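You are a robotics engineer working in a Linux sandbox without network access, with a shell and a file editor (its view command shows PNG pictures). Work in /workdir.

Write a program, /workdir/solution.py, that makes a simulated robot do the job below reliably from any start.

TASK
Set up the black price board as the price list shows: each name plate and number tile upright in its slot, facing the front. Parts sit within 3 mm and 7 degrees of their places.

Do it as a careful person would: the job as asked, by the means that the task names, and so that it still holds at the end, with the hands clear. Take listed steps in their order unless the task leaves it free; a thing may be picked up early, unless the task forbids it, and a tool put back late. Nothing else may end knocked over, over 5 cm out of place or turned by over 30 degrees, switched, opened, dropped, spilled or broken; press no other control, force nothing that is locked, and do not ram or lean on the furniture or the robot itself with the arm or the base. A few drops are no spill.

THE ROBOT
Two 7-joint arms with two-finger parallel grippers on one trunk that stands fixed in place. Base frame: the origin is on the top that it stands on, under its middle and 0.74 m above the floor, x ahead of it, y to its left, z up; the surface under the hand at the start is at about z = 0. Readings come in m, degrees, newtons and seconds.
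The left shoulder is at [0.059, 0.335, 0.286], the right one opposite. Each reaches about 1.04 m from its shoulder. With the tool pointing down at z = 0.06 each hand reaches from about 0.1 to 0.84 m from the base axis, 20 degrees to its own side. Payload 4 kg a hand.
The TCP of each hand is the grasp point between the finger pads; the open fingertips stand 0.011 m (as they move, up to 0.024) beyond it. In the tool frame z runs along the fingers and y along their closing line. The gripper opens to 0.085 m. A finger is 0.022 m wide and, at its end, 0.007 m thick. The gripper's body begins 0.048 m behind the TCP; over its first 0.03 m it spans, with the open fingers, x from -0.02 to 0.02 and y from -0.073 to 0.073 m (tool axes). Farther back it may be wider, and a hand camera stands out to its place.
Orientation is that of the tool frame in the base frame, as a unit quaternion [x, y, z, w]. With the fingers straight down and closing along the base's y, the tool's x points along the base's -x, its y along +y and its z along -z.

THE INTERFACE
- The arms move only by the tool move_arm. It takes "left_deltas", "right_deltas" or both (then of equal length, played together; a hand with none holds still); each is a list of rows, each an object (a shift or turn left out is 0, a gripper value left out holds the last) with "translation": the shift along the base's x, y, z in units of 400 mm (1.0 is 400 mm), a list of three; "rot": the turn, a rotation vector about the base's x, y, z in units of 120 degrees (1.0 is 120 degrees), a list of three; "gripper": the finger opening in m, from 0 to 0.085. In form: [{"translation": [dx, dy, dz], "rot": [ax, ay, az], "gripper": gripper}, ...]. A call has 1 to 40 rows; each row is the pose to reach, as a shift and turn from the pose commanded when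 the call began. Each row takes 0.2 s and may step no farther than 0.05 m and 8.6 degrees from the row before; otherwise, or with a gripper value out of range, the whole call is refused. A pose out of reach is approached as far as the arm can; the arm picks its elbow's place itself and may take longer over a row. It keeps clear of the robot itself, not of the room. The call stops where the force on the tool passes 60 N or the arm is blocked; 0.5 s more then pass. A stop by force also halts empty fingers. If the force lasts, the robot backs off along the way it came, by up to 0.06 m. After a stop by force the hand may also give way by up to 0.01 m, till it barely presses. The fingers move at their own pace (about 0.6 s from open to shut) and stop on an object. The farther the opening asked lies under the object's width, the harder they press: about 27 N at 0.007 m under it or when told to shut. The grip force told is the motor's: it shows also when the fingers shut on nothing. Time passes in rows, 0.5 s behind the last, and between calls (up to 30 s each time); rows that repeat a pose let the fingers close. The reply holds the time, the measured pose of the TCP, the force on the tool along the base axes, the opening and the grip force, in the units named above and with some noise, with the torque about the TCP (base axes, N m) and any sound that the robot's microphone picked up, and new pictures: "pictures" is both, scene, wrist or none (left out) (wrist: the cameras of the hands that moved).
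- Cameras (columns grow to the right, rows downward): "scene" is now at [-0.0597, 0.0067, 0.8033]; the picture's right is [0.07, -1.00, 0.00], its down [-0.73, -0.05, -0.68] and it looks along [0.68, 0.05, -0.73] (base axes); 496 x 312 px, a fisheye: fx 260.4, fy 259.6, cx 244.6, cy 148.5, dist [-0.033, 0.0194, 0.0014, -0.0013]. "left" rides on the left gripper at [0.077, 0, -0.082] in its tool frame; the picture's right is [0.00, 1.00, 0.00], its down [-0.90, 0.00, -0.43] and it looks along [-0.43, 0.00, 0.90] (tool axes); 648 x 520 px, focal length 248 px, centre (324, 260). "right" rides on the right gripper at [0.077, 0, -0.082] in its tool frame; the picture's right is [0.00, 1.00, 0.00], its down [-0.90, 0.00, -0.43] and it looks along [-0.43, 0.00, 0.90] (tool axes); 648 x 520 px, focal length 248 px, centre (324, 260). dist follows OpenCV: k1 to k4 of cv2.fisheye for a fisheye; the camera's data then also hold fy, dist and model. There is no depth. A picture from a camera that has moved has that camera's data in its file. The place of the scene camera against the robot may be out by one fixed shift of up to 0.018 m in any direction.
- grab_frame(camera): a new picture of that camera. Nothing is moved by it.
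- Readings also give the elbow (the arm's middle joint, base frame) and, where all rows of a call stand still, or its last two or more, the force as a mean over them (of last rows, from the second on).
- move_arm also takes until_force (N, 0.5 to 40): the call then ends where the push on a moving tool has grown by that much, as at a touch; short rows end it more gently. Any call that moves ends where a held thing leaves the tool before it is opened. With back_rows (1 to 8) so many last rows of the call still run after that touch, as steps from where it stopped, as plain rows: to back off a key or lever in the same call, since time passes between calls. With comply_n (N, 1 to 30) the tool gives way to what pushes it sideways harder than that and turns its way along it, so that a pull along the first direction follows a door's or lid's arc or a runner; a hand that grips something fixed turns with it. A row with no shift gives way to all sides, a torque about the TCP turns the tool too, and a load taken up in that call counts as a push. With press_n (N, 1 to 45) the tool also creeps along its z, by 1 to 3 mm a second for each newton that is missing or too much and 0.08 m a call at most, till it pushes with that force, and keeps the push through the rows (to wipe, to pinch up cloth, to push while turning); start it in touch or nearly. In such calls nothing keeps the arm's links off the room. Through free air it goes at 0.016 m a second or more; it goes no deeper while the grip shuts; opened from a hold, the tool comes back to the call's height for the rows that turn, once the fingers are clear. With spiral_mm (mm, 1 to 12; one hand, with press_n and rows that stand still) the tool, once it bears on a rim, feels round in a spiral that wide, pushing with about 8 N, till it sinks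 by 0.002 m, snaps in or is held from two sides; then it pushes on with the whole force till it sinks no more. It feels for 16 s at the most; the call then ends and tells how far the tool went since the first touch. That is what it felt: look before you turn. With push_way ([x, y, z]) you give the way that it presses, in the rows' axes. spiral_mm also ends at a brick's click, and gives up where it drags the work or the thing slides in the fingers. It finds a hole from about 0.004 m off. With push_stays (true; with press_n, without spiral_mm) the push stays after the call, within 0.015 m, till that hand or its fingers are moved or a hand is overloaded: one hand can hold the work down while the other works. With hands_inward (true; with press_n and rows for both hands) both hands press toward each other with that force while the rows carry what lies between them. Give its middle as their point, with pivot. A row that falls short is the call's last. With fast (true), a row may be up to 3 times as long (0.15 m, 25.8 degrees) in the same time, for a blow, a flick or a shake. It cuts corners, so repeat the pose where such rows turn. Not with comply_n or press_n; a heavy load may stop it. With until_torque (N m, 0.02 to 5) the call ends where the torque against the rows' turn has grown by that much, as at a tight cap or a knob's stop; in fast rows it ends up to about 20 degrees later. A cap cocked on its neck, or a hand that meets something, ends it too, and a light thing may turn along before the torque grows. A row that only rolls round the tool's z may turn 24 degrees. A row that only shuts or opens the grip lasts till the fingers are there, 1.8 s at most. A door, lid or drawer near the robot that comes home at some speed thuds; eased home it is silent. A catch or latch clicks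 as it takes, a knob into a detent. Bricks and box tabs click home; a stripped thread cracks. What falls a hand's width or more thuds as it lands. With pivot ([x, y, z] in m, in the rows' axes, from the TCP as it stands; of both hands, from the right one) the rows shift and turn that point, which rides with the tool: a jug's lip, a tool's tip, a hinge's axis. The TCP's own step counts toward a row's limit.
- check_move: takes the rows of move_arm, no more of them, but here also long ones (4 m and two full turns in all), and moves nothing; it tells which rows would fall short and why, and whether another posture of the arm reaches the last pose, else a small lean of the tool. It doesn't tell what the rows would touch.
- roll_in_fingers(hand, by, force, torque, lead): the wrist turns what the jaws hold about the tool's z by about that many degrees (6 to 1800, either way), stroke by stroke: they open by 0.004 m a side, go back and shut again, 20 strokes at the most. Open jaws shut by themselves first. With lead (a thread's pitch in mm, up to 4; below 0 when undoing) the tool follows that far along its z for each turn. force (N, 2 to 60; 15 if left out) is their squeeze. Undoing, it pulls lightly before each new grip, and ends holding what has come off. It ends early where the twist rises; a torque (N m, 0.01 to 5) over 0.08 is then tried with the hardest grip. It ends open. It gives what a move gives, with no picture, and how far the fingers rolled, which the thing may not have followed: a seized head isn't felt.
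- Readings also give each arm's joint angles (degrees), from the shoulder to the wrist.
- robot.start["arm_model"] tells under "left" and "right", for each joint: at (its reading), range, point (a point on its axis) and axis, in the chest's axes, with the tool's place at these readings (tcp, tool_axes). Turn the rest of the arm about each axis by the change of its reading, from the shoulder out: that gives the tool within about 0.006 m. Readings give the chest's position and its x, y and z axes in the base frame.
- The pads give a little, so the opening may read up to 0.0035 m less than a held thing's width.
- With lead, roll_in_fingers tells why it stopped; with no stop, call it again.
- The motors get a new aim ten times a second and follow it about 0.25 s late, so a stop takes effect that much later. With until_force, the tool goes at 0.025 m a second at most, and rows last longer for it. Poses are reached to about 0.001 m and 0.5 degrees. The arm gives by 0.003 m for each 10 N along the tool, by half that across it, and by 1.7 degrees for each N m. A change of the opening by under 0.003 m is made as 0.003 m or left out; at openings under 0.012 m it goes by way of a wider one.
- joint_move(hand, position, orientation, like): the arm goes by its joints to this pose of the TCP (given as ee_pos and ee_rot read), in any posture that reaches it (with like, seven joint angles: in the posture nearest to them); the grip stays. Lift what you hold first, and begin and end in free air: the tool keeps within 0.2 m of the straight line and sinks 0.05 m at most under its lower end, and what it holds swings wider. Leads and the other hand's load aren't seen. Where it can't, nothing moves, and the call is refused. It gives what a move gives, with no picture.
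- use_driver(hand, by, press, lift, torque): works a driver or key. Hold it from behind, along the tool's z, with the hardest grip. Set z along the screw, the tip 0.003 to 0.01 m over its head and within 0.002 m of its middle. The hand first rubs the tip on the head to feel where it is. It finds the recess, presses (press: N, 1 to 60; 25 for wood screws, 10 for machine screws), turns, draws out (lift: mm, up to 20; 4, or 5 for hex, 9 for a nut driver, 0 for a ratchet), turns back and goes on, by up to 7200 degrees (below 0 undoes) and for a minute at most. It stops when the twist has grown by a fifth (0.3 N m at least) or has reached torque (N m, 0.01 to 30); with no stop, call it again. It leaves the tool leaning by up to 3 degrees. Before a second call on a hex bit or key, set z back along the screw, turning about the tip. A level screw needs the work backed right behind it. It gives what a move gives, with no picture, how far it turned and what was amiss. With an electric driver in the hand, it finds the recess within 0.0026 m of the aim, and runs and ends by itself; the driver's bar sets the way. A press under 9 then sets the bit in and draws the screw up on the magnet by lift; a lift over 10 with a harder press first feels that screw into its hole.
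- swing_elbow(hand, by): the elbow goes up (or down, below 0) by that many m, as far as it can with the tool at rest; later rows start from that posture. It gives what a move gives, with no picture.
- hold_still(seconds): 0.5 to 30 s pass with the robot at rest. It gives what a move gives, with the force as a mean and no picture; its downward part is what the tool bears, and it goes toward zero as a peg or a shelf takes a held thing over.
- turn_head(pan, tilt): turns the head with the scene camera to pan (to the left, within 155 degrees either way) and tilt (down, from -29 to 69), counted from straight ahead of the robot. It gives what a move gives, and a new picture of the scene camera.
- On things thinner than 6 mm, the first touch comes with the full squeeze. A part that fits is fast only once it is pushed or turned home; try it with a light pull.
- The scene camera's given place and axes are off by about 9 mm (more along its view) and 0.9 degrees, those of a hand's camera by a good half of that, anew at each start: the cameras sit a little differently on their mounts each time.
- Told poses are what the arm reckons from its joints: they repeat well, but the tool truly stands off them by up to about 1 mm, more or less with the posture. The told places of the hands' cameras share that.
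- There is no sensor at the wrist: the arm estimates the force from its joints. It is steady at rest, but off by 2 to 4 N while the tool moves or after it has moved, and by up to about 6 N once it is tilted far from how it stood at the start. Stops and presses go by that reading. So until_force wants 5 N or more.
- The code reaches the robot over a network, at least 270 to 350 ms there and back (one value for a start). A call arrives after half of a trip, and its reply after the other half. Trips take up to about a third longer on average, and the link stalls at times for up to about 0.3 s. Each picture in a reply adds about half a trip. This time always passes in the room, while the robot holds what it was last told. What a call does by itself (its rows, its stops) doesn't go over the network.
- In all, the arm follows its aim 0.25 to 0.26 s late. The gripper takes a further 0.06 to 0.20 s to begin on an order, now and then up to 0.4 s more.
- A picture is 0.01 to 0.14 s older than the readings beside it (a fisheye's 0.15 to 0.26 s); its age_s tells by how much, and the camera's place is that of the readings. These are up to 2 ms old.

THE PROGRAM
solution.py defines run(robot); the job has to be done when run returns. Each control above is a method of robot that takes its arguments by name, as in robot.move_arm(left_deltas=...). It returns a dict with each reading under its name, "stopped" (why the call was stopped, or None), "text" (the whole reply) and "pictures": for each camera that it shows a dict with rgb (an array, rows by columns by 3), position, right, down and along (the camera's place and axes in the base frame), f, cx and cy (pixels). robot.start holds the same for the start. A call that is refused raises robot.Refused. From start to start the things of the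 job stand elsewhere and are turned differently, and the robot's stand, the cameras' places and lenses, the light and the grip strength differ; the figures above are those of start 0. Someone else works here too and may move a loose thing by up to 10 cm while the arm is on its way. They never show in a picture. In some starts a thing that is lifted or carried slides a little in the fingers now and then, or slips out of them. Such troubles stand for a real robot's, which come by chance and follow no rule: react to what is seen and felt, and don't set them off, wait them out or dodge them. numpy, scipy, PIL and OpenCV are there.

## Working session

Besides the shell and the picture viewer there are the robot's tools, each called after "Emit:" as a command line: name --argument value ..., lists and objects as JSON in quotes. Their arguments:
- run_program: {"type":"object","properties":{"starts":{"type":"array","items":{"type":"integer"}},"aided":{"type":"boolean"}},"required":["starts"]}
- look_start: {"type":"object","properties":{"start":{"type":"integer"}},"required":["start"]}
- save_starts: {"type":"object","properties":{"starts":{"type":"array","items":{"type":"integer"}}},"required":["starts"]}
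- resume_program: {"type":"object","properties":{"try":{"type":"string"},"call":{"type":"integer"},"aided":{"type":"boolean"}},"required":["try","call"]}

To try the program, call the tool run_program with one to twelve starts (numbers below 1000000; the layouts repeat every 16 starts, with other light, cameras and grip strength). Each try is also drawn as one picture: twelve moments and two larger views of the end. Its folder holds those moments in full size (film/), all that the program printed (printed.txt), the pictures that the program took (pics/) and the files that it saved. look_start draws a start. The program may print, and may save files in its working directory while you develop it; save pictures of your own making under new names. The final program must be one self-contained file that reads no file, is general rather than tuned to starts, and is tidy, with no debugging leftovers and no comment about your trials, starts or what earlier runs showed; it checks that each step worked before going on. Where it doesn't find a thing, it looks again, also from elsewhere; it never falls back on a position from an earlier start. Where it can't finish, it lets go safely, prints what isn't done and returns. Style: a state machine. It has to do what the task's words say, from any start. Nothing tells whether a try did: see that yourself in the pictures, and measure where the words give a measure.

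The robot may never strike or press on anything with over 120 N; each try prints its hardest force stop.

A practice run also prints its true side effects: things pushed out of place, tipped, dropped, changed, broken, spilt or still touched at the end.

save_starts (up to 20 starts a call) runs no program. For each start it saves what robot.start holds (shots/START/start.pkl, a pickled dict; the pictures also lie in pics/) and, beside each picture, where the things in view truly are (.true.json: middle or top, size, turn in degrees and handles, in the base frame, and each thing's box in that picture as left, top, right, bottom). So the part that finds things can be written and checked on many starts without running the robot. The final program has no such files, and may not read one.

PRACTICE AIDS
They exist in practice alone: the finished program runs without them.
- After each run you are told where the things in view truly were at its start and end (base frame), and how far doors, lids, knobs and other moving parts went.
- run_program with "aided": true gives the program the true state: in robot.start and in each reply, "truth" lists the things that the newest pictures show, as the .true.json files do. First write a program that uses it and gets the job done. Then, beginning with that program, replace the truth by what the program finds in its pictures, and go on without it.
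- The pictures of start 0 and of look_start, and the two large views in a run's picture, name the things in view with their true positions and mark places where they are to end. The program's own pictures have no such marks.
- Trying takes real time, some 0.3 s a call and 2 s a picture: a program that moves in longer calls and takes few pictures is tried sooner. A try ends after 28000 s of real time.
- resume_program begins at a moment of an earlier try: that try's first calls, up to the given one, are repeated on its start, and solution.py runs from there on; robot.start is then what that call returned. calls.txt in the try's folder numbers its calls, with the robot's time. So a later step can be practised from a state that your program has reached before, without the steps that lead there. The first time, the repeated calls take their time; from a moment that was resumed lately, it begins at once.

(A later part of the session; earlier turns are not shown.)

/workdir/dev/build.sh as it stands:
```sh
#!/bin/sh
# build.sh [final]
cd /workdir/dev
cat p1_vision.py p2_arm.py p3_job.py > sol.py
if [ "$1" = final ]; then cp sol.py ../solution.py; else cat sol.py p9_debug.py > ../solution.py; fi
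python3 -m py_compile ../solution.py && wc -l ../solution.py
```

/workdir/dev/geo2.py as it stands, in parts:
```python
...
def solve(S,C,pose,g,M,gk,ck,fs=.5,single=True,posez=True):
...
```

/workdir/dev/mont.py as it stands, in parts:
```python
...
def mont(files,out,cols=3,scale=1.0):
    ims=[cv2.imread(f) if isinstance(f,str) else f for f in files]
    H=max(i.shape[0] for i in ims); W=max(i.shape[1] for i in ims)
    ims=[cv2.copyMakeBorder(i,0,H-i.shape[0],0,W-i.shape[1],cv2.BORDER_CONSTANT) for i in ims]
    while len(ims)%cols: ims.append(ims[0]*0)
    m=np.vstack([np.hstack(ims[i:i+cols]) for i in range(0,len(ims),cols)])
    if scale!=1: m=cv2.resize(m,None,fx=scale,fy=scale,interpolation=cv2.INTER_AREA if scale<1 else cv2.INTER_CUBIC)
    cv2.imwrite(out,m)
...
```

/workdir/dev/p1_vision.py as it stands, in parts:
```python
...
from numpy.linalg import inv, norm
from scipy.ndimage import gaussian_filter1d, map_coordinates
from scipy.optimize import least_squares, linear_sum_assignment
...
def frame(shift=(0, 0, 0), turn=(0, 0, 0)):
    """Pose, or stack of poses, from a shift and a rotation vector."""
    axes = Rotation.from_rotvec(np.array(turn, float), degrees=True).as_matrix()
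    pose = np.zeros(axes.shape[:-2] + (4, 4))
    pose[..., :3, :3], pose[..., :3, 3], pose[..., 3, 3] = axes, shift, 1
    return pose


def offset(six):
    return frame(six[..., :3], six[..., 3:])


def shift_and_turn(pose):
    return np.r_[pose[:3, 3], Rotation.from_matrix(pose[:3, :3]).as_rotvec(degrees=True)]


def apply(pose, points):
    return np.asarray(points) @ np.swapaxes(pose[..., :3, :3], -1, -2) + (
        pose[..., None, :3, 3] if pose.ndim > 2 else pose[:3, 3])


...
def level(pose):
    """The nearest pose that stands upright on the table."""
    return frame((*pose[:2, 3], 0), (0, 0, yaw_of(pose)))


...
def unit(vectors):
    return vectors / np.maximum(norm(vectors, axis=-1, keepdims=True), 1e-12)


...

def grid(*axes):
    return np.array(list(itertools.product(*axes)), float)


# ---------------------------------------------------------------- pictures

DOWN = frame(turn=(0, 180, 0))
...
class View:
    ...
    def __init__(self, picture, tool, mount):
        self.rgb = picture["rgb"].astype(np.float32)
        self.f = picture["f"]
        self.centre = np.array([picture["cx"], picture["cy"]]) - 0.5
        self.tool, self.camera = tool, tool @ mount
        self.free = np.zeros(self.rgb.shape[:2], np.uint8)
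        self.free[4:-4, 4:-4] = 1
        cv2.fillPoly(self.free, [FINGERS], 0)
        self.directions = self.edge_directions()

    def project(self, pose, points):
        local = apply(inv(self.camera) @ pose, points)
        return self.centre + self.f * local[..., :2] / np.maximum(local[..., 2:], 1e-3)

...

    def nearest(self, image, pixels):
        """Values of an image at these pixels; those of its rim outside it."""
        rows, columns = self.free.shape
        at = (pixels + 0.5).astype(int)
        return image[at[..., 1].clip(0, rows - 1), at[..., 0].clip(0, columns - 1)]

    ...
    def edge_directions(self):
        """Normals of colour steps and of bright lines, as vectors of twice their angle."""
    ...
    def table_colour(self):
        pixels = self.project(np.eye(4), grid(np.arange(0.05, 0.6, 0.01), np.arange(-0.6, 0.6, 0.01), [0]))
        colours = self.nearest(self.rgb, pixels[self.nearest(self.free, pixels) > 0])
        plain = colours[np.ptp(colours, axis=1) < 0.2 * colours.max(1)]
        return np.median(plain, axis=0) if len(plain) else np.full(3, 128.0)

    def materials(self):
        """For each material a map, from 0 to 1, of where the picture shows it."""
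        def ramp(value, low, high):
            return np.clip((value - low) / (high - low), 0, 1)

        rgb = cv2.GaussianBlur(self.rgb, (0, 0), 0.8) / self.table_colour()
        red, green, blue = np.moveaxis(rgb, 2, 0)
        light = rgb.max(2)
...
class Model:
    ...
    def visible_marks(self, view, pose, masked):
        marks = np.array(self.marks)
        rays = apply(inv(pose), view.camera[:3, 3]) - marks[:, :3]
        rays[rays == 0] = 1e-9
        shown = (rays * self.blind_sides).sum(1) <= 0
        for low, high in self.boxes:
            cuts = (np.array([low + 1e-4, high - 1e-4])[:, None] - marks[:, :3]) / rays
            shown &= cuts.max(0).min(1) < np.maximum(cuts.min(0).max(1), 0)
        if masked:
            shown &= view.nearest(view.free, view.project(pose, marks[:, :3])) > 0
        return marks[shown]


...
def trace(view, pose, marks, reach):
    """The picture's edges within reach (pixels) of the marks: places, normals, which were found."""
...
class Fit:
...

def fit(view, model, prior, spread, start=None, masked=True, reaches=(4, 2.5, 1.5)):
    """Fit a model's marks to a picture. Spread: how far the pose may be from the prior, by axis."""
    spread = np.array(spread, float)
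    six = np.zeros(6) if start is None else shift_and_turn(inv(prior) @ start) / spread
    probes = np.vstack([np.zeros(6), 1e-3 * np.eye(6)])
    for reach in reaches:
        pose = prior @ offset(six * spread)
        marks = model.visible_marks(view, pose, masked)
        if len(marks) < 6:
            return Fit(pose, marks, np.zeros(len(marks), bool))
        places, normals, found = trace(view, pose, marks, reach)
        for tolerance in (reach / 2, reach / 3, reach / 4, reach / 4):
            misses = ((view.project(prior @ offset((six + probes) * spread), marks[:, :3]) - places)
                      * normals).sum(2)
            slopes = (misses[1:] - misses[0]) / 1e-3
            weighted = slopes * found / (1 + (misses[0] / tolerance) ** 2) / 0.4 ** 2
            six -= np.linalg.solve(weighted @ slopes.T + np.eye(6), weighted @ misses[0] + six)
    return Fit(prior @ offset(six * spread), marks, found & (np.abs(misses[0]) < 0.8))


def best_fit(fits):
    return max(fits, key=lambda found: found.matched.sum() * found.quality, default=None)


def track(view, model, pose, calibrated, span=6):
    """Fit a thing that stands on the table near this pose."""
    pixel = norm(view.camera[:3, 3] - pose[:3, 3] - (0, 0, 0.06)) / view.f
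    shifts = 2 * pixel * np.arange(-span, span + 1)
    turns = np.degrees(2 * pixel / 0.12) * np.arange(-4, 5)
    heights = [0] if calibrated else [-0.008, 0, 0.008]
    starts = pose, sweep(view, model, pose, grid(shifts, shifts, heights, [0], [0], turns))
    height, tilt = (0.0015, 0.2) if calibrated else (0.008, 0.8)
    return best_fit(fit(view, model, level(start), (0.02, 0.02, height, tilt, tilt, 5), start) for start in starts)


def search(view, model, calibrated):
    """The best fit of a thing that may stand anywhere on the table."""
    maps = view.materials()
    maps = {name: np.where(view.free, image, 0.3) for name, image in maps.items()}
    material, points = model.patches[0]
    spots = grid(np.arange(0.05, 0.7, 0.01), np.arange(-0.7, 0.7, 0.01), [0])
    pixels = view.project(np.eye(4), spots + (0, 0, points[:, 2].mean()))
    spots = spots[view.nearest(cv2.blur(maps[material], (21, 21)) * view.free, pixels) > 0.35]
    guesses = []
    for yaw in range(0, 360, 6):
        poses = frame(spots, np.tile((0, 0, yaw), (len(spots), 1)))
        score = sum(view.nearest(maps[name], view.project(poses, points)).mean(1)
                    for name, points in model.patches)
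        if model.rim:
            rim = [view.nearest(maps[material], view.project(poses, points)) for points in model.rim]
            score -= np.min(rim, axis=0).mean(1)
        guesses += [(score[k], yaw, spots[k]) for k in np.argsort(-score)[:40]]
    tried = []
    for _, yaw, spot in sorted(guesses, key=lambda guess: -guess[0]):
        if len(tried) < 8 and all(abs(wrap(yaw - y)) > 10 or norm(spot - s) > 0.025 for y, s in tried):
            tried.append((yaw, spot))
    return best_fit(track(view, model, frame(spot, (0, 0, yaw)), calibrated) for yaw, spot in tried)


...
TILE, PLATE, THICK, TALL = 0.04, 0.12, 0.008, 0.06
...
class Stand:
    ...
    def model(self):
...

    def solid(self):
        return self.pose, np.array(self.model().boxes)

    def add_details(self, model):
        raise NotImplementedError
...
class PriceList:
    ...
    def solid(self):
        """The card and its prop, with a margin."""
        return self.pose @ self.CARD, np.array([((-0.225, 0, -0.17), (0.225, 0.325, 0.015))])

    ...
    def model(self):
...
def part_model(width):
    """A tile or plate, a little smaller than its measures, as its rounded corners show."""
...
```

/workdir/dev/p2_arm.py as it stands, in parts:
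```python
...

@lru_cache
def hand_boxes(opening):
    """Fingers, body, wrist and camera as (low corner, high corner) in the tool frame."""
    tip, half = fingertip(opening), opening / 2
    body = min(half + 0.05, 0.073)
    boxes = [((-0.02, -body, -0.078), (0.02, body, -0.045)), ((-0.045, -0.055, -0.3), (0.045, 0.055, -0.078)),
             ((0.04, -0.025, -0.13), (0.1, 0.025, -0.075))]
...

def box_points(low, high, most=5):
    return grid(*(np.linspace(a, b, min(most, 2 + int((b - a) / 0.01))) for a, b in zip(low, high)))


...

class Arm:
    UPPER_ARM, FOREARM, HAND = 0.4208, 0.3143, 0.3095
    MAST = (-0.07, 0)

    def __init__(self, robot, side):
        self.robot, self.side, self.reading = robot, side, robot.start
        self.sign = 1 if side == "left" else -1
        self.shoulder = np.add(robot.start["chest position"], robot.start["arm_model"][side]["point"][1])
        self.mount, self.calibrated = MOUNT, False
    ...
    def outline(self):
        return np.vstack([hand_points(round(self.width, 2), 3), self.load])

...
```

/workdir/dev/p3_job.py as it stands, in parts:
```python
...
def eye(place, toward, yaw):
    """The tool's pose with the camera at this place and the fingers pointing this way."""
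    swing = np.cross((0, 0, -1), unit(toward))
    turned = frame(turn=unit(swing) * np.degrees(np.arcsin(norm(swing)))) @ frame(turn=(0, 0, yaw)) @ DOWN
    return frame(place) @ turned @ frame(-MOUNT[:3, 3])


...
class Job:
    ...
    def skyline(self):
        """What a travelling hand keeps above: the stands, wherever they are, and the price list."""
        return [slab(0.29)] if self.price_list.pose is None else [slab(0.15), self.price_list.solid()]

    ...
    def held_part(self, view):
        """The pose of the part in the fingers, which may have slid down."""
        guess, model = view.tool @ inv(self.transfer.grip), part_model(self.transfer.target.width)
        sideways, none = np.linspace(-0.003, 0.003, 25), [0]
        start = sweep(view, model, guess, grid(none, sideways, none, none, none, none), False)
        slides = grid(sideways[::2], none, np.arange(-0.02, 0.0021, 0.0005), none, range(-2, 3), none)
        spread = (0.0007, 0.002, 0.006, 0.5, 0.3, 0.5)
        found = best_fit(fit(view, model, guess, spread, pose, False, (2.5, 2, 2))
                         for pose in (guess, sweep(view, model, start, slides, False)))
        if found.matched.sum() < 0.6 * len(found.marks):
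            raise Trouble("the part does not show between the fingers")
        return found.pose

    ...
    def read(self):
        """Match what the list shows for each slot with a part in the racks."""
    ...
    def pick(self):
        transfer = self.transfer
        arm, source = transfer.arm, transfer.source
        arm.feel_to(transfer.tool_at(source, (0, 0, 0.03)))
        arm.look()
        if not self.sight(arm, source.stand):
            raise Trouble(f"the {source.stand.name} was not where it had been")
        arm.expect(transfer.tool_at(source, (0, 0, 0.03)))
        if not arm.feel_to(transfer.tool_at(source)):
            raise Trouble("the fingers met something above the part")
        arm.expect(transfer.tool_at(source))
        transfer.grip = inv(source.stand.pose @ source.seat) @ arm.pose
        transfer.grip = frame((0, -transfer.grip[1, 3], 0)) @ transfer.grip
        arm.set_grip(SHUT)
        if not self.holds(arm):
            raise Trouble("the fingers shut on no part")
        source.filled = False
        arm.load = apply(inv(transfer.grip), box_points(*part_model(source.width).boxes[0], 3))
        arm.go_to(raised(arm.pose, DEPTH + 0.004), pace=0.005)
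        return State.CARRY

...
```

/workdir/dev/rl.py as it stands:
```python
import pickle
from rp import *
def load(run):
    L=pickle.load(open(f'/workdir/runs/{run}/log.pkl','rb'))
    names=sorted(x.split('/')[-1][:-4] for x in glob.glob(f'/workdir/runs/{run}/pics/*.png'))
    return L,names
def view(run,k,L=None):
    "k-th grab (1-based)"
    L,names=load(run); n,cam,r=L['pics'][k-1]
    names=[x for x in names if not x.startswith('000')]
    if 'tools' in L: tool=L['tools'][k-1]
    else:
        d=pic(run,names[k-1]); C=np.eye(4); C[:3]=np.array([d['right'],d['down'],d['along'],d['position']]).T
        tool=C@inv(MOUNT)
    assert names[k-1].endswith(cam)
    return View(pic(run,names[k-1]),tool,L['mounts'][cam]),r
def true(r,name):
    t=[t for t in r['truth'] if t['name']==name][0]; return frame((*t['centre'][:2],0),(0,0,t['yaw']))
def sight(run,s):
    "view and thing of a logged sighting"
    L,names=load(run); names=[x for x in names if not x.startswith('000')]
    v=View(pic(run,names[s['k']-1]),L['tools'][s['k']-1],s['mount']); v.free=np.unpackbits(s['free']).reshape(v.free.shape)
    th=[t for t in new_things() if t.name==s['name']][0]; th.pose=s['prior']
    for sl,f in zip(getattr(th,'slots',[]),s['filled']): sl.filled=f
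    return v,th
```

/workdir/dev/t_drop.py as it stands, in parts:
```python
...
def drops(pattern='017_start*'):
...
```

View /workdir/dev/m.png

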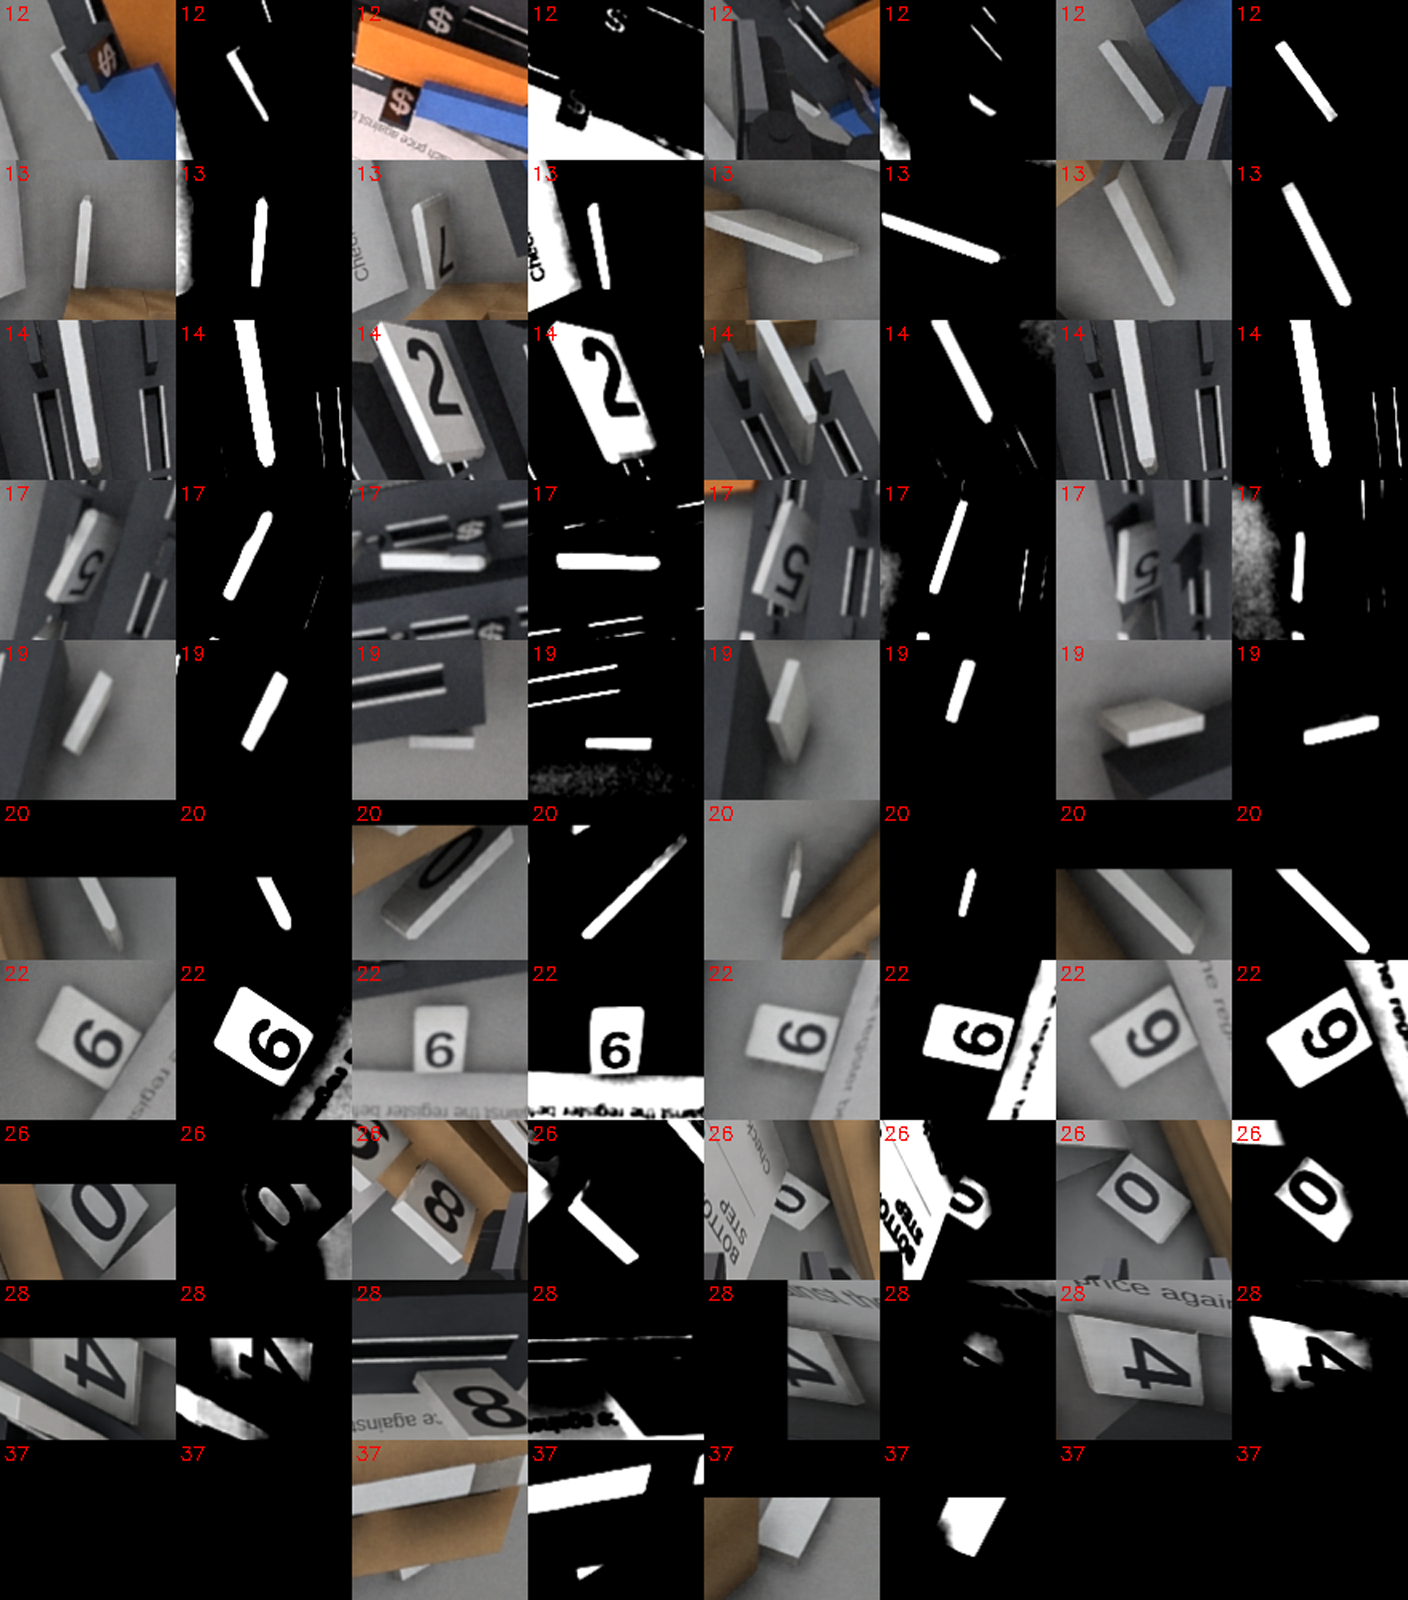

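```bash
cd /workdir/dev; python3 - <<'E'
s=open('p1_vision.py').read()

# view: depth, shows
s=s.replace('''        self.directions = self.edge_directions()

''','''        self.depth = np.full(self.free.shape, np.inf, np.float32)
        self.directions = self.edge_directions()

''')
s=s.replace('''    def nearest(self, image, pixels):''','''    def depth_of(self, solids):
        """For each pixel, how far along the camera's axis it meets one of these solids."""
        rows, columns = np.indices(self.free.shape, np.float32)
        rays = np.dstack([columns - self.centre[0], rows - self.centre[1], np.full_like(rows, self.f)]) / self.f
        return first_hit(self.camera[:3, 3], rays @ self.camera[:3, :3].T, solids)

    def shows(self, pose, points):
        """Which points are in the picture, and hidden by nothing that is known."""
        pixels, depth = self.project(pose, points), apply(inv(self.camera) @ pose, points)[..., 2]
        return (self.nearest(self.free, pixels) > 0) & (depth < self.nearest(self.depth, pixels) + 0.003)

    def nearest(self, image, pixels):''')
s=s.replace("shown &= view.nearest(view.free, view.project(pose, marks[:, :3])) > 0","shown &= view.shows(pose, marks[:, :3])")
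s=s.replace('''# ---------------------------------------------------------------- pictures
''','''# ---------------------------------------------------------------- solids
# A solid is a pose and, in its frame, boxes as (low corner, high corner).

def box(size):
    return np.array([np.outer((-0.5, 0.5), size)])


def slab(height):
    """A solid that fills everything below this height."""
    return np.eye(4), np.array([((-2, -2, -1), (2, 2, height))])


def box_points(low, high, pitch):
    """Points on the faces of a box."""
    points = grid(*(np.linspace(a, b, 2 + int((b - a) / pitch)) for a, b in zip(low, high)))
    return points[np.any((points == low) | (points == high), axis=1)]


def clearance(points, solids):
    """Least distance of points from solids; below 0 inside one."""
    least = np.inf
    for pose, boxes in solids:
        local = apply(inv(pose), points)
        for low, high in boxes:
            beyond = np.maximum(low - local, local - high)
            distance = norm(np.maximum(beyond, 0), axis=-1) + np.minimum(beyond.max(-1), 0)
            least = np.minimum(least, distance.min(-1))
    return least


def first_hit(origins, rays, solids):
    """After how many of their lengths rays meet a solid."""
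    nearest = np.inf
    for pose, boxes in solids:
        starts = np.moveaxis(apply(inv(pose), origins), -1, 0).astype(np.float32)
        paces = np.moveaxis(1 / (rays @ pose[:3, :3] + 1e-9), -1, 0).astype(np.float32)
        for corners in boxes.astype(np.float32):
            cuts = [((low - start) * pace, (high - start) * pace)
                    for low, high, start, pace in zip(*corners, starts, paces)]
            enter, leave = np.max([np.minimum(*cut) for cut in cuts], 0), np.min([np.maximum(*cut) for cut in cuts], 0)
            nearest = np.where((0 < enter) & (enter < leave), np.minimum(nearest, enter), nearest)
    return nearest


# ---------------------------------------------------------------- pictures
''')
a=s.index('def fit(view'); b=s.index('def best_fit')
s=s[:a]+'''def fit(views, model, prior, spread, start=None, masked=True, reaches=(4, 2.5, 1.5)):
    """Fit a model's marks to pictures. Spread: how far the pose may be from the prior, by axis."""
    spread = np.array(spread, float)
    six = np.zeros(6) if start is None else shift_and_turn(inv(prior) @ start) / spread
    probes = np.vstack([np.zeros(6), 1e-3 * np.eye(6)])
    for reach in reaches:
        pose = prior @ offset(six * spread)
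        marks = [model.visible_marks(view, pose, masked) for view in views]
        traces = [trace(view, pose, some, reach) for view, some in zip(views, marks)]
        found = np.hstack([hits for _, _, hits in traces])
        for tolerance in (reach / 2, reach / 3, reach / 4, reach / 4):
            poses = prior @ offset((six + probes) * spread)
            misses = np.hstack([((view.project(poses, some[:, :3]) - places) * normals).sum(2)
                                for view, some, (places, normals, _) in zip(views, marks, traces)])
            slopes = (misses[1:] - misses[0]) / 1e-3
            weighted = slopes * found / (1 + (misses[0] / tolerance) ** 2) / 0.4 ** 2
            six -= np.linalg.solve(weighted @ slopes.T + np.eye(6), weighted @ misses[0] + six)
    return Fit(prior @ offset(six * spread), np.vstack(marks), found & (np.abs(misses[0]) < 0.8))


'''+s[b:]
s=s.replace("best_fit(fit(view, model, level(start)","best_fit(fit([view], model, level(start)")
s=s.replace('''    def solid(self):
        """The card and its prop, with a margin."""
        return self.pose @ self.CARD, np.array([((-0.225, 0, -0.17), (0.225, 0.325, 0.015))])
''','''    def solid(self, margin=0.003):
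        """The card and its prop."""
        return self.pose @ self.CARD, np.array([((-0.21, 0, -0.17), (0.21, 0.31, 0))]) + [[-margin], [margin]]
''')
open('p1_vision.py','w').write(s)

s=open('p2_arm.py').read()
a=s.index('def box_points'); b=s.index('class Arm:')
s=s[:a]+'''@lru_cache
def hand_points(opening, pitch):
    return np.vstack([box_points(low, high, pitch) for low, high in hand_boxes(opening)])


'''+s[b:]
s=s.replace("hand_points(round(self.width, 2), 3)","hand_points(round(self.width, 2), 0.06)")
open('p2_arm.py','w').write(s)
s=open('p3_job.py').read()
s=s.replace("self.price_list.solid()]","self.price_list.solid(0.015)]").replace("best_fit(fit(view, model, guess","best_fit(fit([view], model, guess").replace("box_points(*part_model(source.width).boxes[0], 3)","box_points(*box((source.width, THICK, TALL))[0], 0.04)")
open('p3_job.py','w').write(s)
E
cat > p1b_stray.py <<'E'


# ---------------------------------------------------------------- a part that has fallen

def part_signs(view, known, colour):
    """A map, from 0 to 1, of where a picture shows a tile or a plate of this hue, known things left out."""
    rgb = cv2.GaussianBlur(view.rgb, (0, 0), 0.8) / view.table_colour()
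    light = rgb.max(2)
    chroma = np.ptp(rgb, axis=2) / (light + 0.15)
    if colour is None:
        around = cv2.morphologyEx(light, cv2.MORPH_OPEN, np.ones((65, 65)))
        signs = ramp(light, 1.03, 1.18) * ramp(light / (around + 0.01), 1.15, 1.3) * ramp(-chroma, -0.24, -0.14)
    else:
        signs = view.materials()["vivid"] * ramp(unit(rgb - rgb.mean(2, keepdims=True)) @ colour, 0.92, 0.96)
    explained = cv2.dilate(np.uint8(view.depth_of(known) < view.depth + 0.003), np.ones((5, 5)))
    signs = cv2.morphologyEx(signs * view.free * (1 - explained), cv2.MORPH_OPEN, np.ones((4, 4)))
    signs = cv2.morphologyEx(signs, cv2.MORPH_CLOSE, np.ones((9, 9)))
    return cv2.GaussianBlur(np.where(explained, 0.4, signs), (0, 0), 1.2)


def likely_spots(views, signs, middle, reach=0.3):
    """Places within reach of a point at which several pictures show signs of the part, the best first."""
    axes = (*(np.arange(at - reach, at + reach, 0.005) for at in middle[:2]), np.arange(0.006, 0.17, 0.005))
    points = np.stack(np.meshgrid(*axes, indexing="ij"), -1)
    votes = sum(view.shows(np.eye(4), points) * (2 * view.nearest(image, view.project(np.eye(4), points)) - 1)
                for view, image in zip(views, signs))
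    mass, spots = gaussian_filter(np.maximum(votes - 0.5, 0), (2, 2, 1.5)), []
    while mass.max() > 0.02 and len(spots) < 4:
        spots.append(points[np.unravel_index(mass.argmax(), mass.shape)])
        mass[norm(points[..., :2] - spots[-1][:2], axis=-1) < 0.06] = 0
    return spots


def part_faces(width):
    """Points on the faces of a part, and for each its outward normal times the area that it stands for."""
    size, points, normals = np.array([width, THICK, TALL]), [], []
    for axis, sign in itertools.product(np.eye(3), (-1, 1)):
        face = grid(*([sign / 2] if flat else (np.arange(count) + 0.5) / count - 0.5
                      for flat, count in zip(axis, (7 if width == PLATE else 4, 2, 5)))) * size
        points += list(face)
        normals += len(face) * [sign * axis * size.prod() / (size @ axis) / len(face)]
    return np.array(points), np.array(normals)


def find_part(views, signs, width, spot):
    """The best fit of a part that lies, leans or stands in any way near this spot."""
    points, normals = part_faces(width)
    random = np.random.default_rng(0)

    def scores(poses):
        """How many pixels with signs of the part it covers, less those without; a tile's sides may be dull."""
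        places, outward = apply(poses, points), normals @ np.swapaxes(poses[:, :3, :3], 1, 2)
        toll = 0.5 if width == PLATE else 0.05 + 0.45 * ramp(unit(outward)[..., 2], 0.3, 0.8)
        total = -2e4 * np.maximum(-places[..., 2].min(1), 0)
        for view, image in zip(views, signs):
            rays = view.camera[:3, 3] - places
            area = np.maximum((rays * outward).sum(2), 0) / norm(rays, axis=2) ** 3 * view.f ** 2
            seen = view.nearest(image, view.project(poses, points))
            total += (area * view.shows(poses, points) * (seen - toll)).sum(1)
        return total

    fits = []
    for rest in ((0, 0, 0), (0, 90, 0), (90, 0, 0), (45, 0, 0)):
        poses = frame(spot, grid([0], [0], range(0, 360, 12))) @ frame(turn=rest)
        for shrink in 0.78 ** np.arange(12):
            poses = poses[random.integers(len(poses), size=600)]
            poses = frame(random.normal(0, 0.018 * shrink, (600, 3))) @ poses @ frame(
                turn=random.normal(0, min(8, 25 * shrink), (600, 3)))
            poses = poses[np.argsort(-scores(poses))[:30]]
        fits += [fit(views, part_model(width), poses[0] @ turn, (0.005, 0.005, 0.005, 8, 8, 8), reaches=(5, 3.5, 2.5, 1.5))
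                 for turn in [np.eye(4)]]
    return fits, scores
E
python3 - <<'E'
s=open('/workdir/dev/p1_vision.py').read()
s=s.replace('''        def ramp(value, low, high):
            return np.clip((value - low) / (high - low), 0, 1)

''','').replace('''def grid(*axes):''','''def ramp(value, low, high):
    return np.clip((value - low) / (high - low), 0, 1)


def grid(*axes):''').replace("import gaussian_filter1d,","import gaussian_filter, gaussian_filter1d,")
open('/workdir/dev/p1_vision.py','w').write(s)
E
sed -i 's/cat p1_vision.py p2_arm.py/cat p1_vision.py p1b_stray.py p2_arm.py/' build.sh; ./build.sh
cat > t_d3.py <<'E'
from t_drop import *
import time
DD=list(drops()); ims=[]; OUT={}
def solids(things):
    every=[slab(0)]+[t.solid() for t in things]
    known=[things[3].solid()]+[(s.stand.pose@s.seat,box((s.width,THICK,TALL))) for t in things[:3] for s in t.slots if s.filled]
    return every,known
def prep(D):
    V=[view(D['run'],k)[0] for k in D['ks']]; every,known=solids(D['things'])
    for v in V: v.depth=v.depth_of(every)
    return V,[part_signs(v,known,D['want'] if D['width']>.1 else None) for v in V]
if __name__=='__main__':
  for i in (map(int,sys.argv[1:]) if sys.argv[1:] else range(len(DD))):
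    D=DD[i]; t=D['true']; c=np.array(t['centre']); t0=time.time(); V,S=prep(D); t1=time.time()
    spots=likely_spots(V,S,D['where'][:3,3]); t2=time.time()
    d=[norm(s-c)*1000 for s in spots]; line=f"{i} {D['name']} spots {np.round(d)}"
    if spots and min(d)<70:
        F,sc=find_part(V,S,D['width'],spots[np.argmin(d)])
        for f in F: line+=" | %.0fmm %d/%d s%.0f"%(norm(f.pose[:3,3]-c)*1000,f.matched.sum(),len(f.marks),sc(f.pose[None])[0])
        OUT[i]=F
    print(line,' t %.1f %.1f %.1f'%(t1-t0,t2-t1,time.time()-t2),flush=True)
E
python3 t_d3.py
```

```text
1333 ../solution.pyTraceback (most recent call last):
  File "/workdir/dev/t_d3.py", line 18, in <module>
    F,sc=find_part(V,S,D['width'],spots[np.argmin(d)])
         ~~~~~~~~~^^^^^^^^^^^^^^^^^^^^^^^^^^^^^^^^^^^^
  File "/workdir/dev/sol.py", line 663, in find_part
    poses = frame(random.normal(0, 0.018 * shrink, (600, 3))) @ poses @ frame(
            ~~~~~^^^^^^^^^^^^^^^^^^^^^^^^^^^^^^^^^^^^^^^^^^^^
  File "/workdir/dev/sol.py", line 38, in frame
    pose[..., :3, :3], pose[..., :3, 3], pose[..., 3, 3] = axes, shift, 1
                       ~~~~^^^^^^^^^^^^
ValueError: could not broadcast input array from shape (600,3) into shape (3,)
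```

```bash
cd /workdir/dev; python3 - <<'E'
s=open('p1_vision.py').read()
s=s.replace("    pose = np.zeros(axes.shape[:-2] + (4, 4))\n","    pose = np.zeros(np.broadcast_shapes(np.shape(shift), np.shape(turn))[:-1] + (4, 4))\n")
s=s.replace("poses = frame(spots, np.tile((0, 0, yaw), (len(spots), 1)))","poses = frame(spots, (0, 0, yaw))")
open('p1_vision.py','w').write(s)
E
./build.sh; python3 t_d3.py
```

```text
1333 ../solution.py
0 feta spots [27. 35.] | 1mm 334/374 s3617 | 1mm 334/374 s3617 | 78mm 52/82 s98 | 1mm 334/374 s3617  t 1.6 0.2 1.7
1 gouda spots [35. 32. 82.] | 5mm 172/391 s1499 | 24mm 70/227 s626 | 74mm 51/195 s-2127 | 2mm 318/392 s1380  t 1.4 0.2 1.7
2 three spots [  3. 396. 291. 355.] | 11mm 51/227 s3932 | 14mm 90/218 s3751 | 1mm 181/211 s3893 | 1mm 92/185 s3788  t 1.1 0.2 1.2
3 five spots [  9.  67. 383. 289.] | 19mm 45/252 s4546 | 23mm 48/237 s4538 | 23mm 32/228 s4279 | 21mm 44/241 s4462  t 1.1 0.2 1.2
4 eight spots [ 20. 225. 334. 285.] | 33mm 46/205 s1827 | 27mm 60/201 s1833 | 3mm 86/143 s1446 | 30mm 54/205 s1879  t 1.0 0.2 1.2
5 brie spots [ 31.  34. 143.  53.] | 1mm 301/323 s6307 | 1mm 277/300 s6311 | 1mm 276/300 s6310 | 1mm 277/300 s6311  t 1.3 0.2 1.8
6 five spots [  6. 174. 158. 389.] | 13mm 87/238 s2909 | 15mm 96/237 s2904 | 12mm 90/237 s2897 | 12mm 95/237 s2876  t 1.0 0.3 1.2
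7 gouda spots [ 38.  39. 101.] | 1mm 92/352 s4962 | 2mm 92/364 s5000 | 1mm 96/362 s4787 | 1mm 95/353 s4931  t 1.4 0.2 1.8
8 three spots [348. 416. 337. 261.]  t 0.9 0.2 0.0
9 brie spots [ 19.  43.  76. 108.] | 1mm 299/388 s13873 | 1mm 292/388 s13872 | 1mm 274/387 s14088 | 1mm 276/387 s14096  t 1.3 0.2 1.7
10 zero spots [ 12. 301. 253. 105.] | 162mm 29/168 s2132 | 159mm 30/189 s1887 | 51mm 40/111 s684 | 197mm 32/149 s2311  t 0.7 0.2 0.9
11 feta spots [ 17.  47. 127.  76.] | 1mm 249/363 s4374 | 1mm 264/364 s4422 | 21mm 160/321 s3373 | 1mm 272/363 s4414  t 1.2 0.2 1.7
12 eight spots [226. 244. 458. 399.]  t 1.0 0.2 0.0
13 seven spots [357.  16. 127. 355.] | 142mm 49/217 s2310 | 27mm 71/239 s920 | 80mm 24/209 s786 | 174mm 45/189 s3493  t 1.0 0.2 1.2
14 two spots [176.  12.  81. 330.] | 16mm 52/181 s1769 | 8mm 71/184 s1871 | 12mm 68/185 s1687 | 15mm 50/181 s1738  t 0.7 0.2 0.9
15 gouda spots [18. 50. 74. 74.] | 2mm 223/347 s2678 | 3mm 183/342 s2453 | 2mm 172/308 s2466 | 3mm 184/306 s2639  t 1.3 0.2 1.7
16 brie spots [ 35.  41.  39. 165.] | 6mm 113/179 s1650 | 72mm 44/106 s1366 | 2mm 124/187 s1655 | 4mm 111/186 s1684  t 1.0 0.2 1.3
17 five spots [276. 325. 277.  19.] | 67mm 50/220 s746 | 13mm 80/242 s860 | 24mm 29/138 s-572 | 66mm 46/223 s884  t 1.1 0.2 1.2
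18 two spots [408. 375. 273. 318.]  t 1.1 0.2 0.0
19 five spots [ 31. 156. 393. 343.] | 56mm 92/223 s1023 | 53mm 74/226 s1152 | 61mm 18/66 s-232 | 57mm 84/203 s1144  t 1.1 0.3 1.2
20 zero spots [337. 316. 366. 264.]  t 1.0 0.2 0.0
21 feta spots [ 19.  44. 137.] | 1mm 228/304 s2285 | 5mm 182/300 s2252 | 25mm 63/109 s461 | 1mm 228/305 s2286  t 0.9 0.2 1.3
22 nine spots [  7. 321. 369. 358.] | 23mm 61/239 s2517 | 27mm 58/239 s2425 | 1mm 174/232 s2204 | 18mm 63/233 s2423  t 0.9 0.2 1.2
23 brie spots [ 52. 130. 211. 264.] | 85mm 23/33 s387 | 91mm 24/32 s318 | 42mm 22/49 s338 | 67mm 19/28 s225  t 0.7 0.1 0.8
24 feta spots [ 19.  53.  72. 145.] | 1mm 272/298 s2448 | 1mm 271/297 s2444 | 60mm 49/49 s45 | 1mm 270/296 s2440  t 1.4 0.2 1.7
25 gouda spots [ 38.  29. 117. 316.] | 1mm 336/378 s2889 | 5mm 191/409 s2702 | 56mm 22/90 s-509 | 1mm 336/378 s2889  t 1.3 0.2 1.7
26 zero spots [  3. 254. 352. 148.] | 171mm 39/190 s2291 | 80mm 15/65 s1069 | 75mm 19/61 s990 | 27mm 50/95 s1023  t 1.1 0.2 1.1
27 eight spots [327.  22. 267. 379.] | 20mm 116/216 s2045 | 14mm 94/210 s1763 | 15mm 81/205 s1999 | 20mm 115/215 s2055  t 1.1 0.2 1.2
28 four spots [519. 536. 476.  18.] | 120mm 31/126 s1722 | 126mm 29/126 s1670 | 62mm 28/126 s753 | 108mm 42/126 s1381  t 1.0 0.2 1.1
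29 two spots [ 17. 386. 264. 328.] | 23mm 65/207 s2060 | 15mm 51/184 s1949 | 17mm 42/151 s1995 | 23mm 36/150 s1961  t 1.0 0.2 1.1
30 five spots [244. 358. 389. 314.]  t 0.9 0.2 0.0
31 gouda spots [40. 21.] | 1mm 250/369 s2835 | 42mm 61/224 s1798 | 59mm 91/239 s-1892 | 1mm 274/369 s2742  t 1.4 0.2 1.7
32 five spots [ 27. 385. 324. 356.] | 12mm 77/216 s1269 | 12mm 75/252 s1308 | 75mm 42/49 s86 | 11mm 80/228 s1301  t 1.0 0.2 1.1
33 eight spots [ 13. 479. 423. 438.] | 23mm 64/201 s3031 | 10mm 60/162 s3079 | 4mm 105/209 s2888 | 21mm 66/195 s3140  t 1.0 0.2 1.1
34 two spots [382. 200. 320.  88.]  t 1.0 0.2 0.0
35 feta spots [20. 56. 70.] | 1mm 159/205 s885 | 2mm 171/209 s927 | 61mm 37/66 s544 | 2mm 172/209 s923  t 0.6 0.1 0.9
36 five spots [  8. 156. 440. 383.] | 5mm 79/178 s2742 | 1mm 141/197 s2561 | 4mm 72/161 s2588 | 5mm 73/159 s2710  t 0.9 0.2 1.2
37 four spots [352.  12. 500. 555.] | 44mm 15/33 s302 | 42mm 18/33 s283 | 16mm 30/41 s174 | 48mm 15/59 s280  t 0.9 0.2 1.1
38 seven spots [289.  97. 357.  98.]  t 0.9 0.2 0.0
```

```bash
cd /workdir/dev; cat > t_d4.py <<'E'
from t_d3 import *
for i in map(int,sys.argv[1:]):
    D=DD[i]; V,S=prep(D)
    for v,s in list(zip(V,S))[:3]:
        im=v.rgb[...,::-1].copy(); im[...,2]=np.maximum(im[...,2]*.6,s*255); im[...,:2]*=(1-s[...,None]*.8); ims.append(im.astype(np.uint8))
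mont(ims,'m.png',3,.8)
E
python3 t_d4.py 8 18 22
```

```text
(no output)
```

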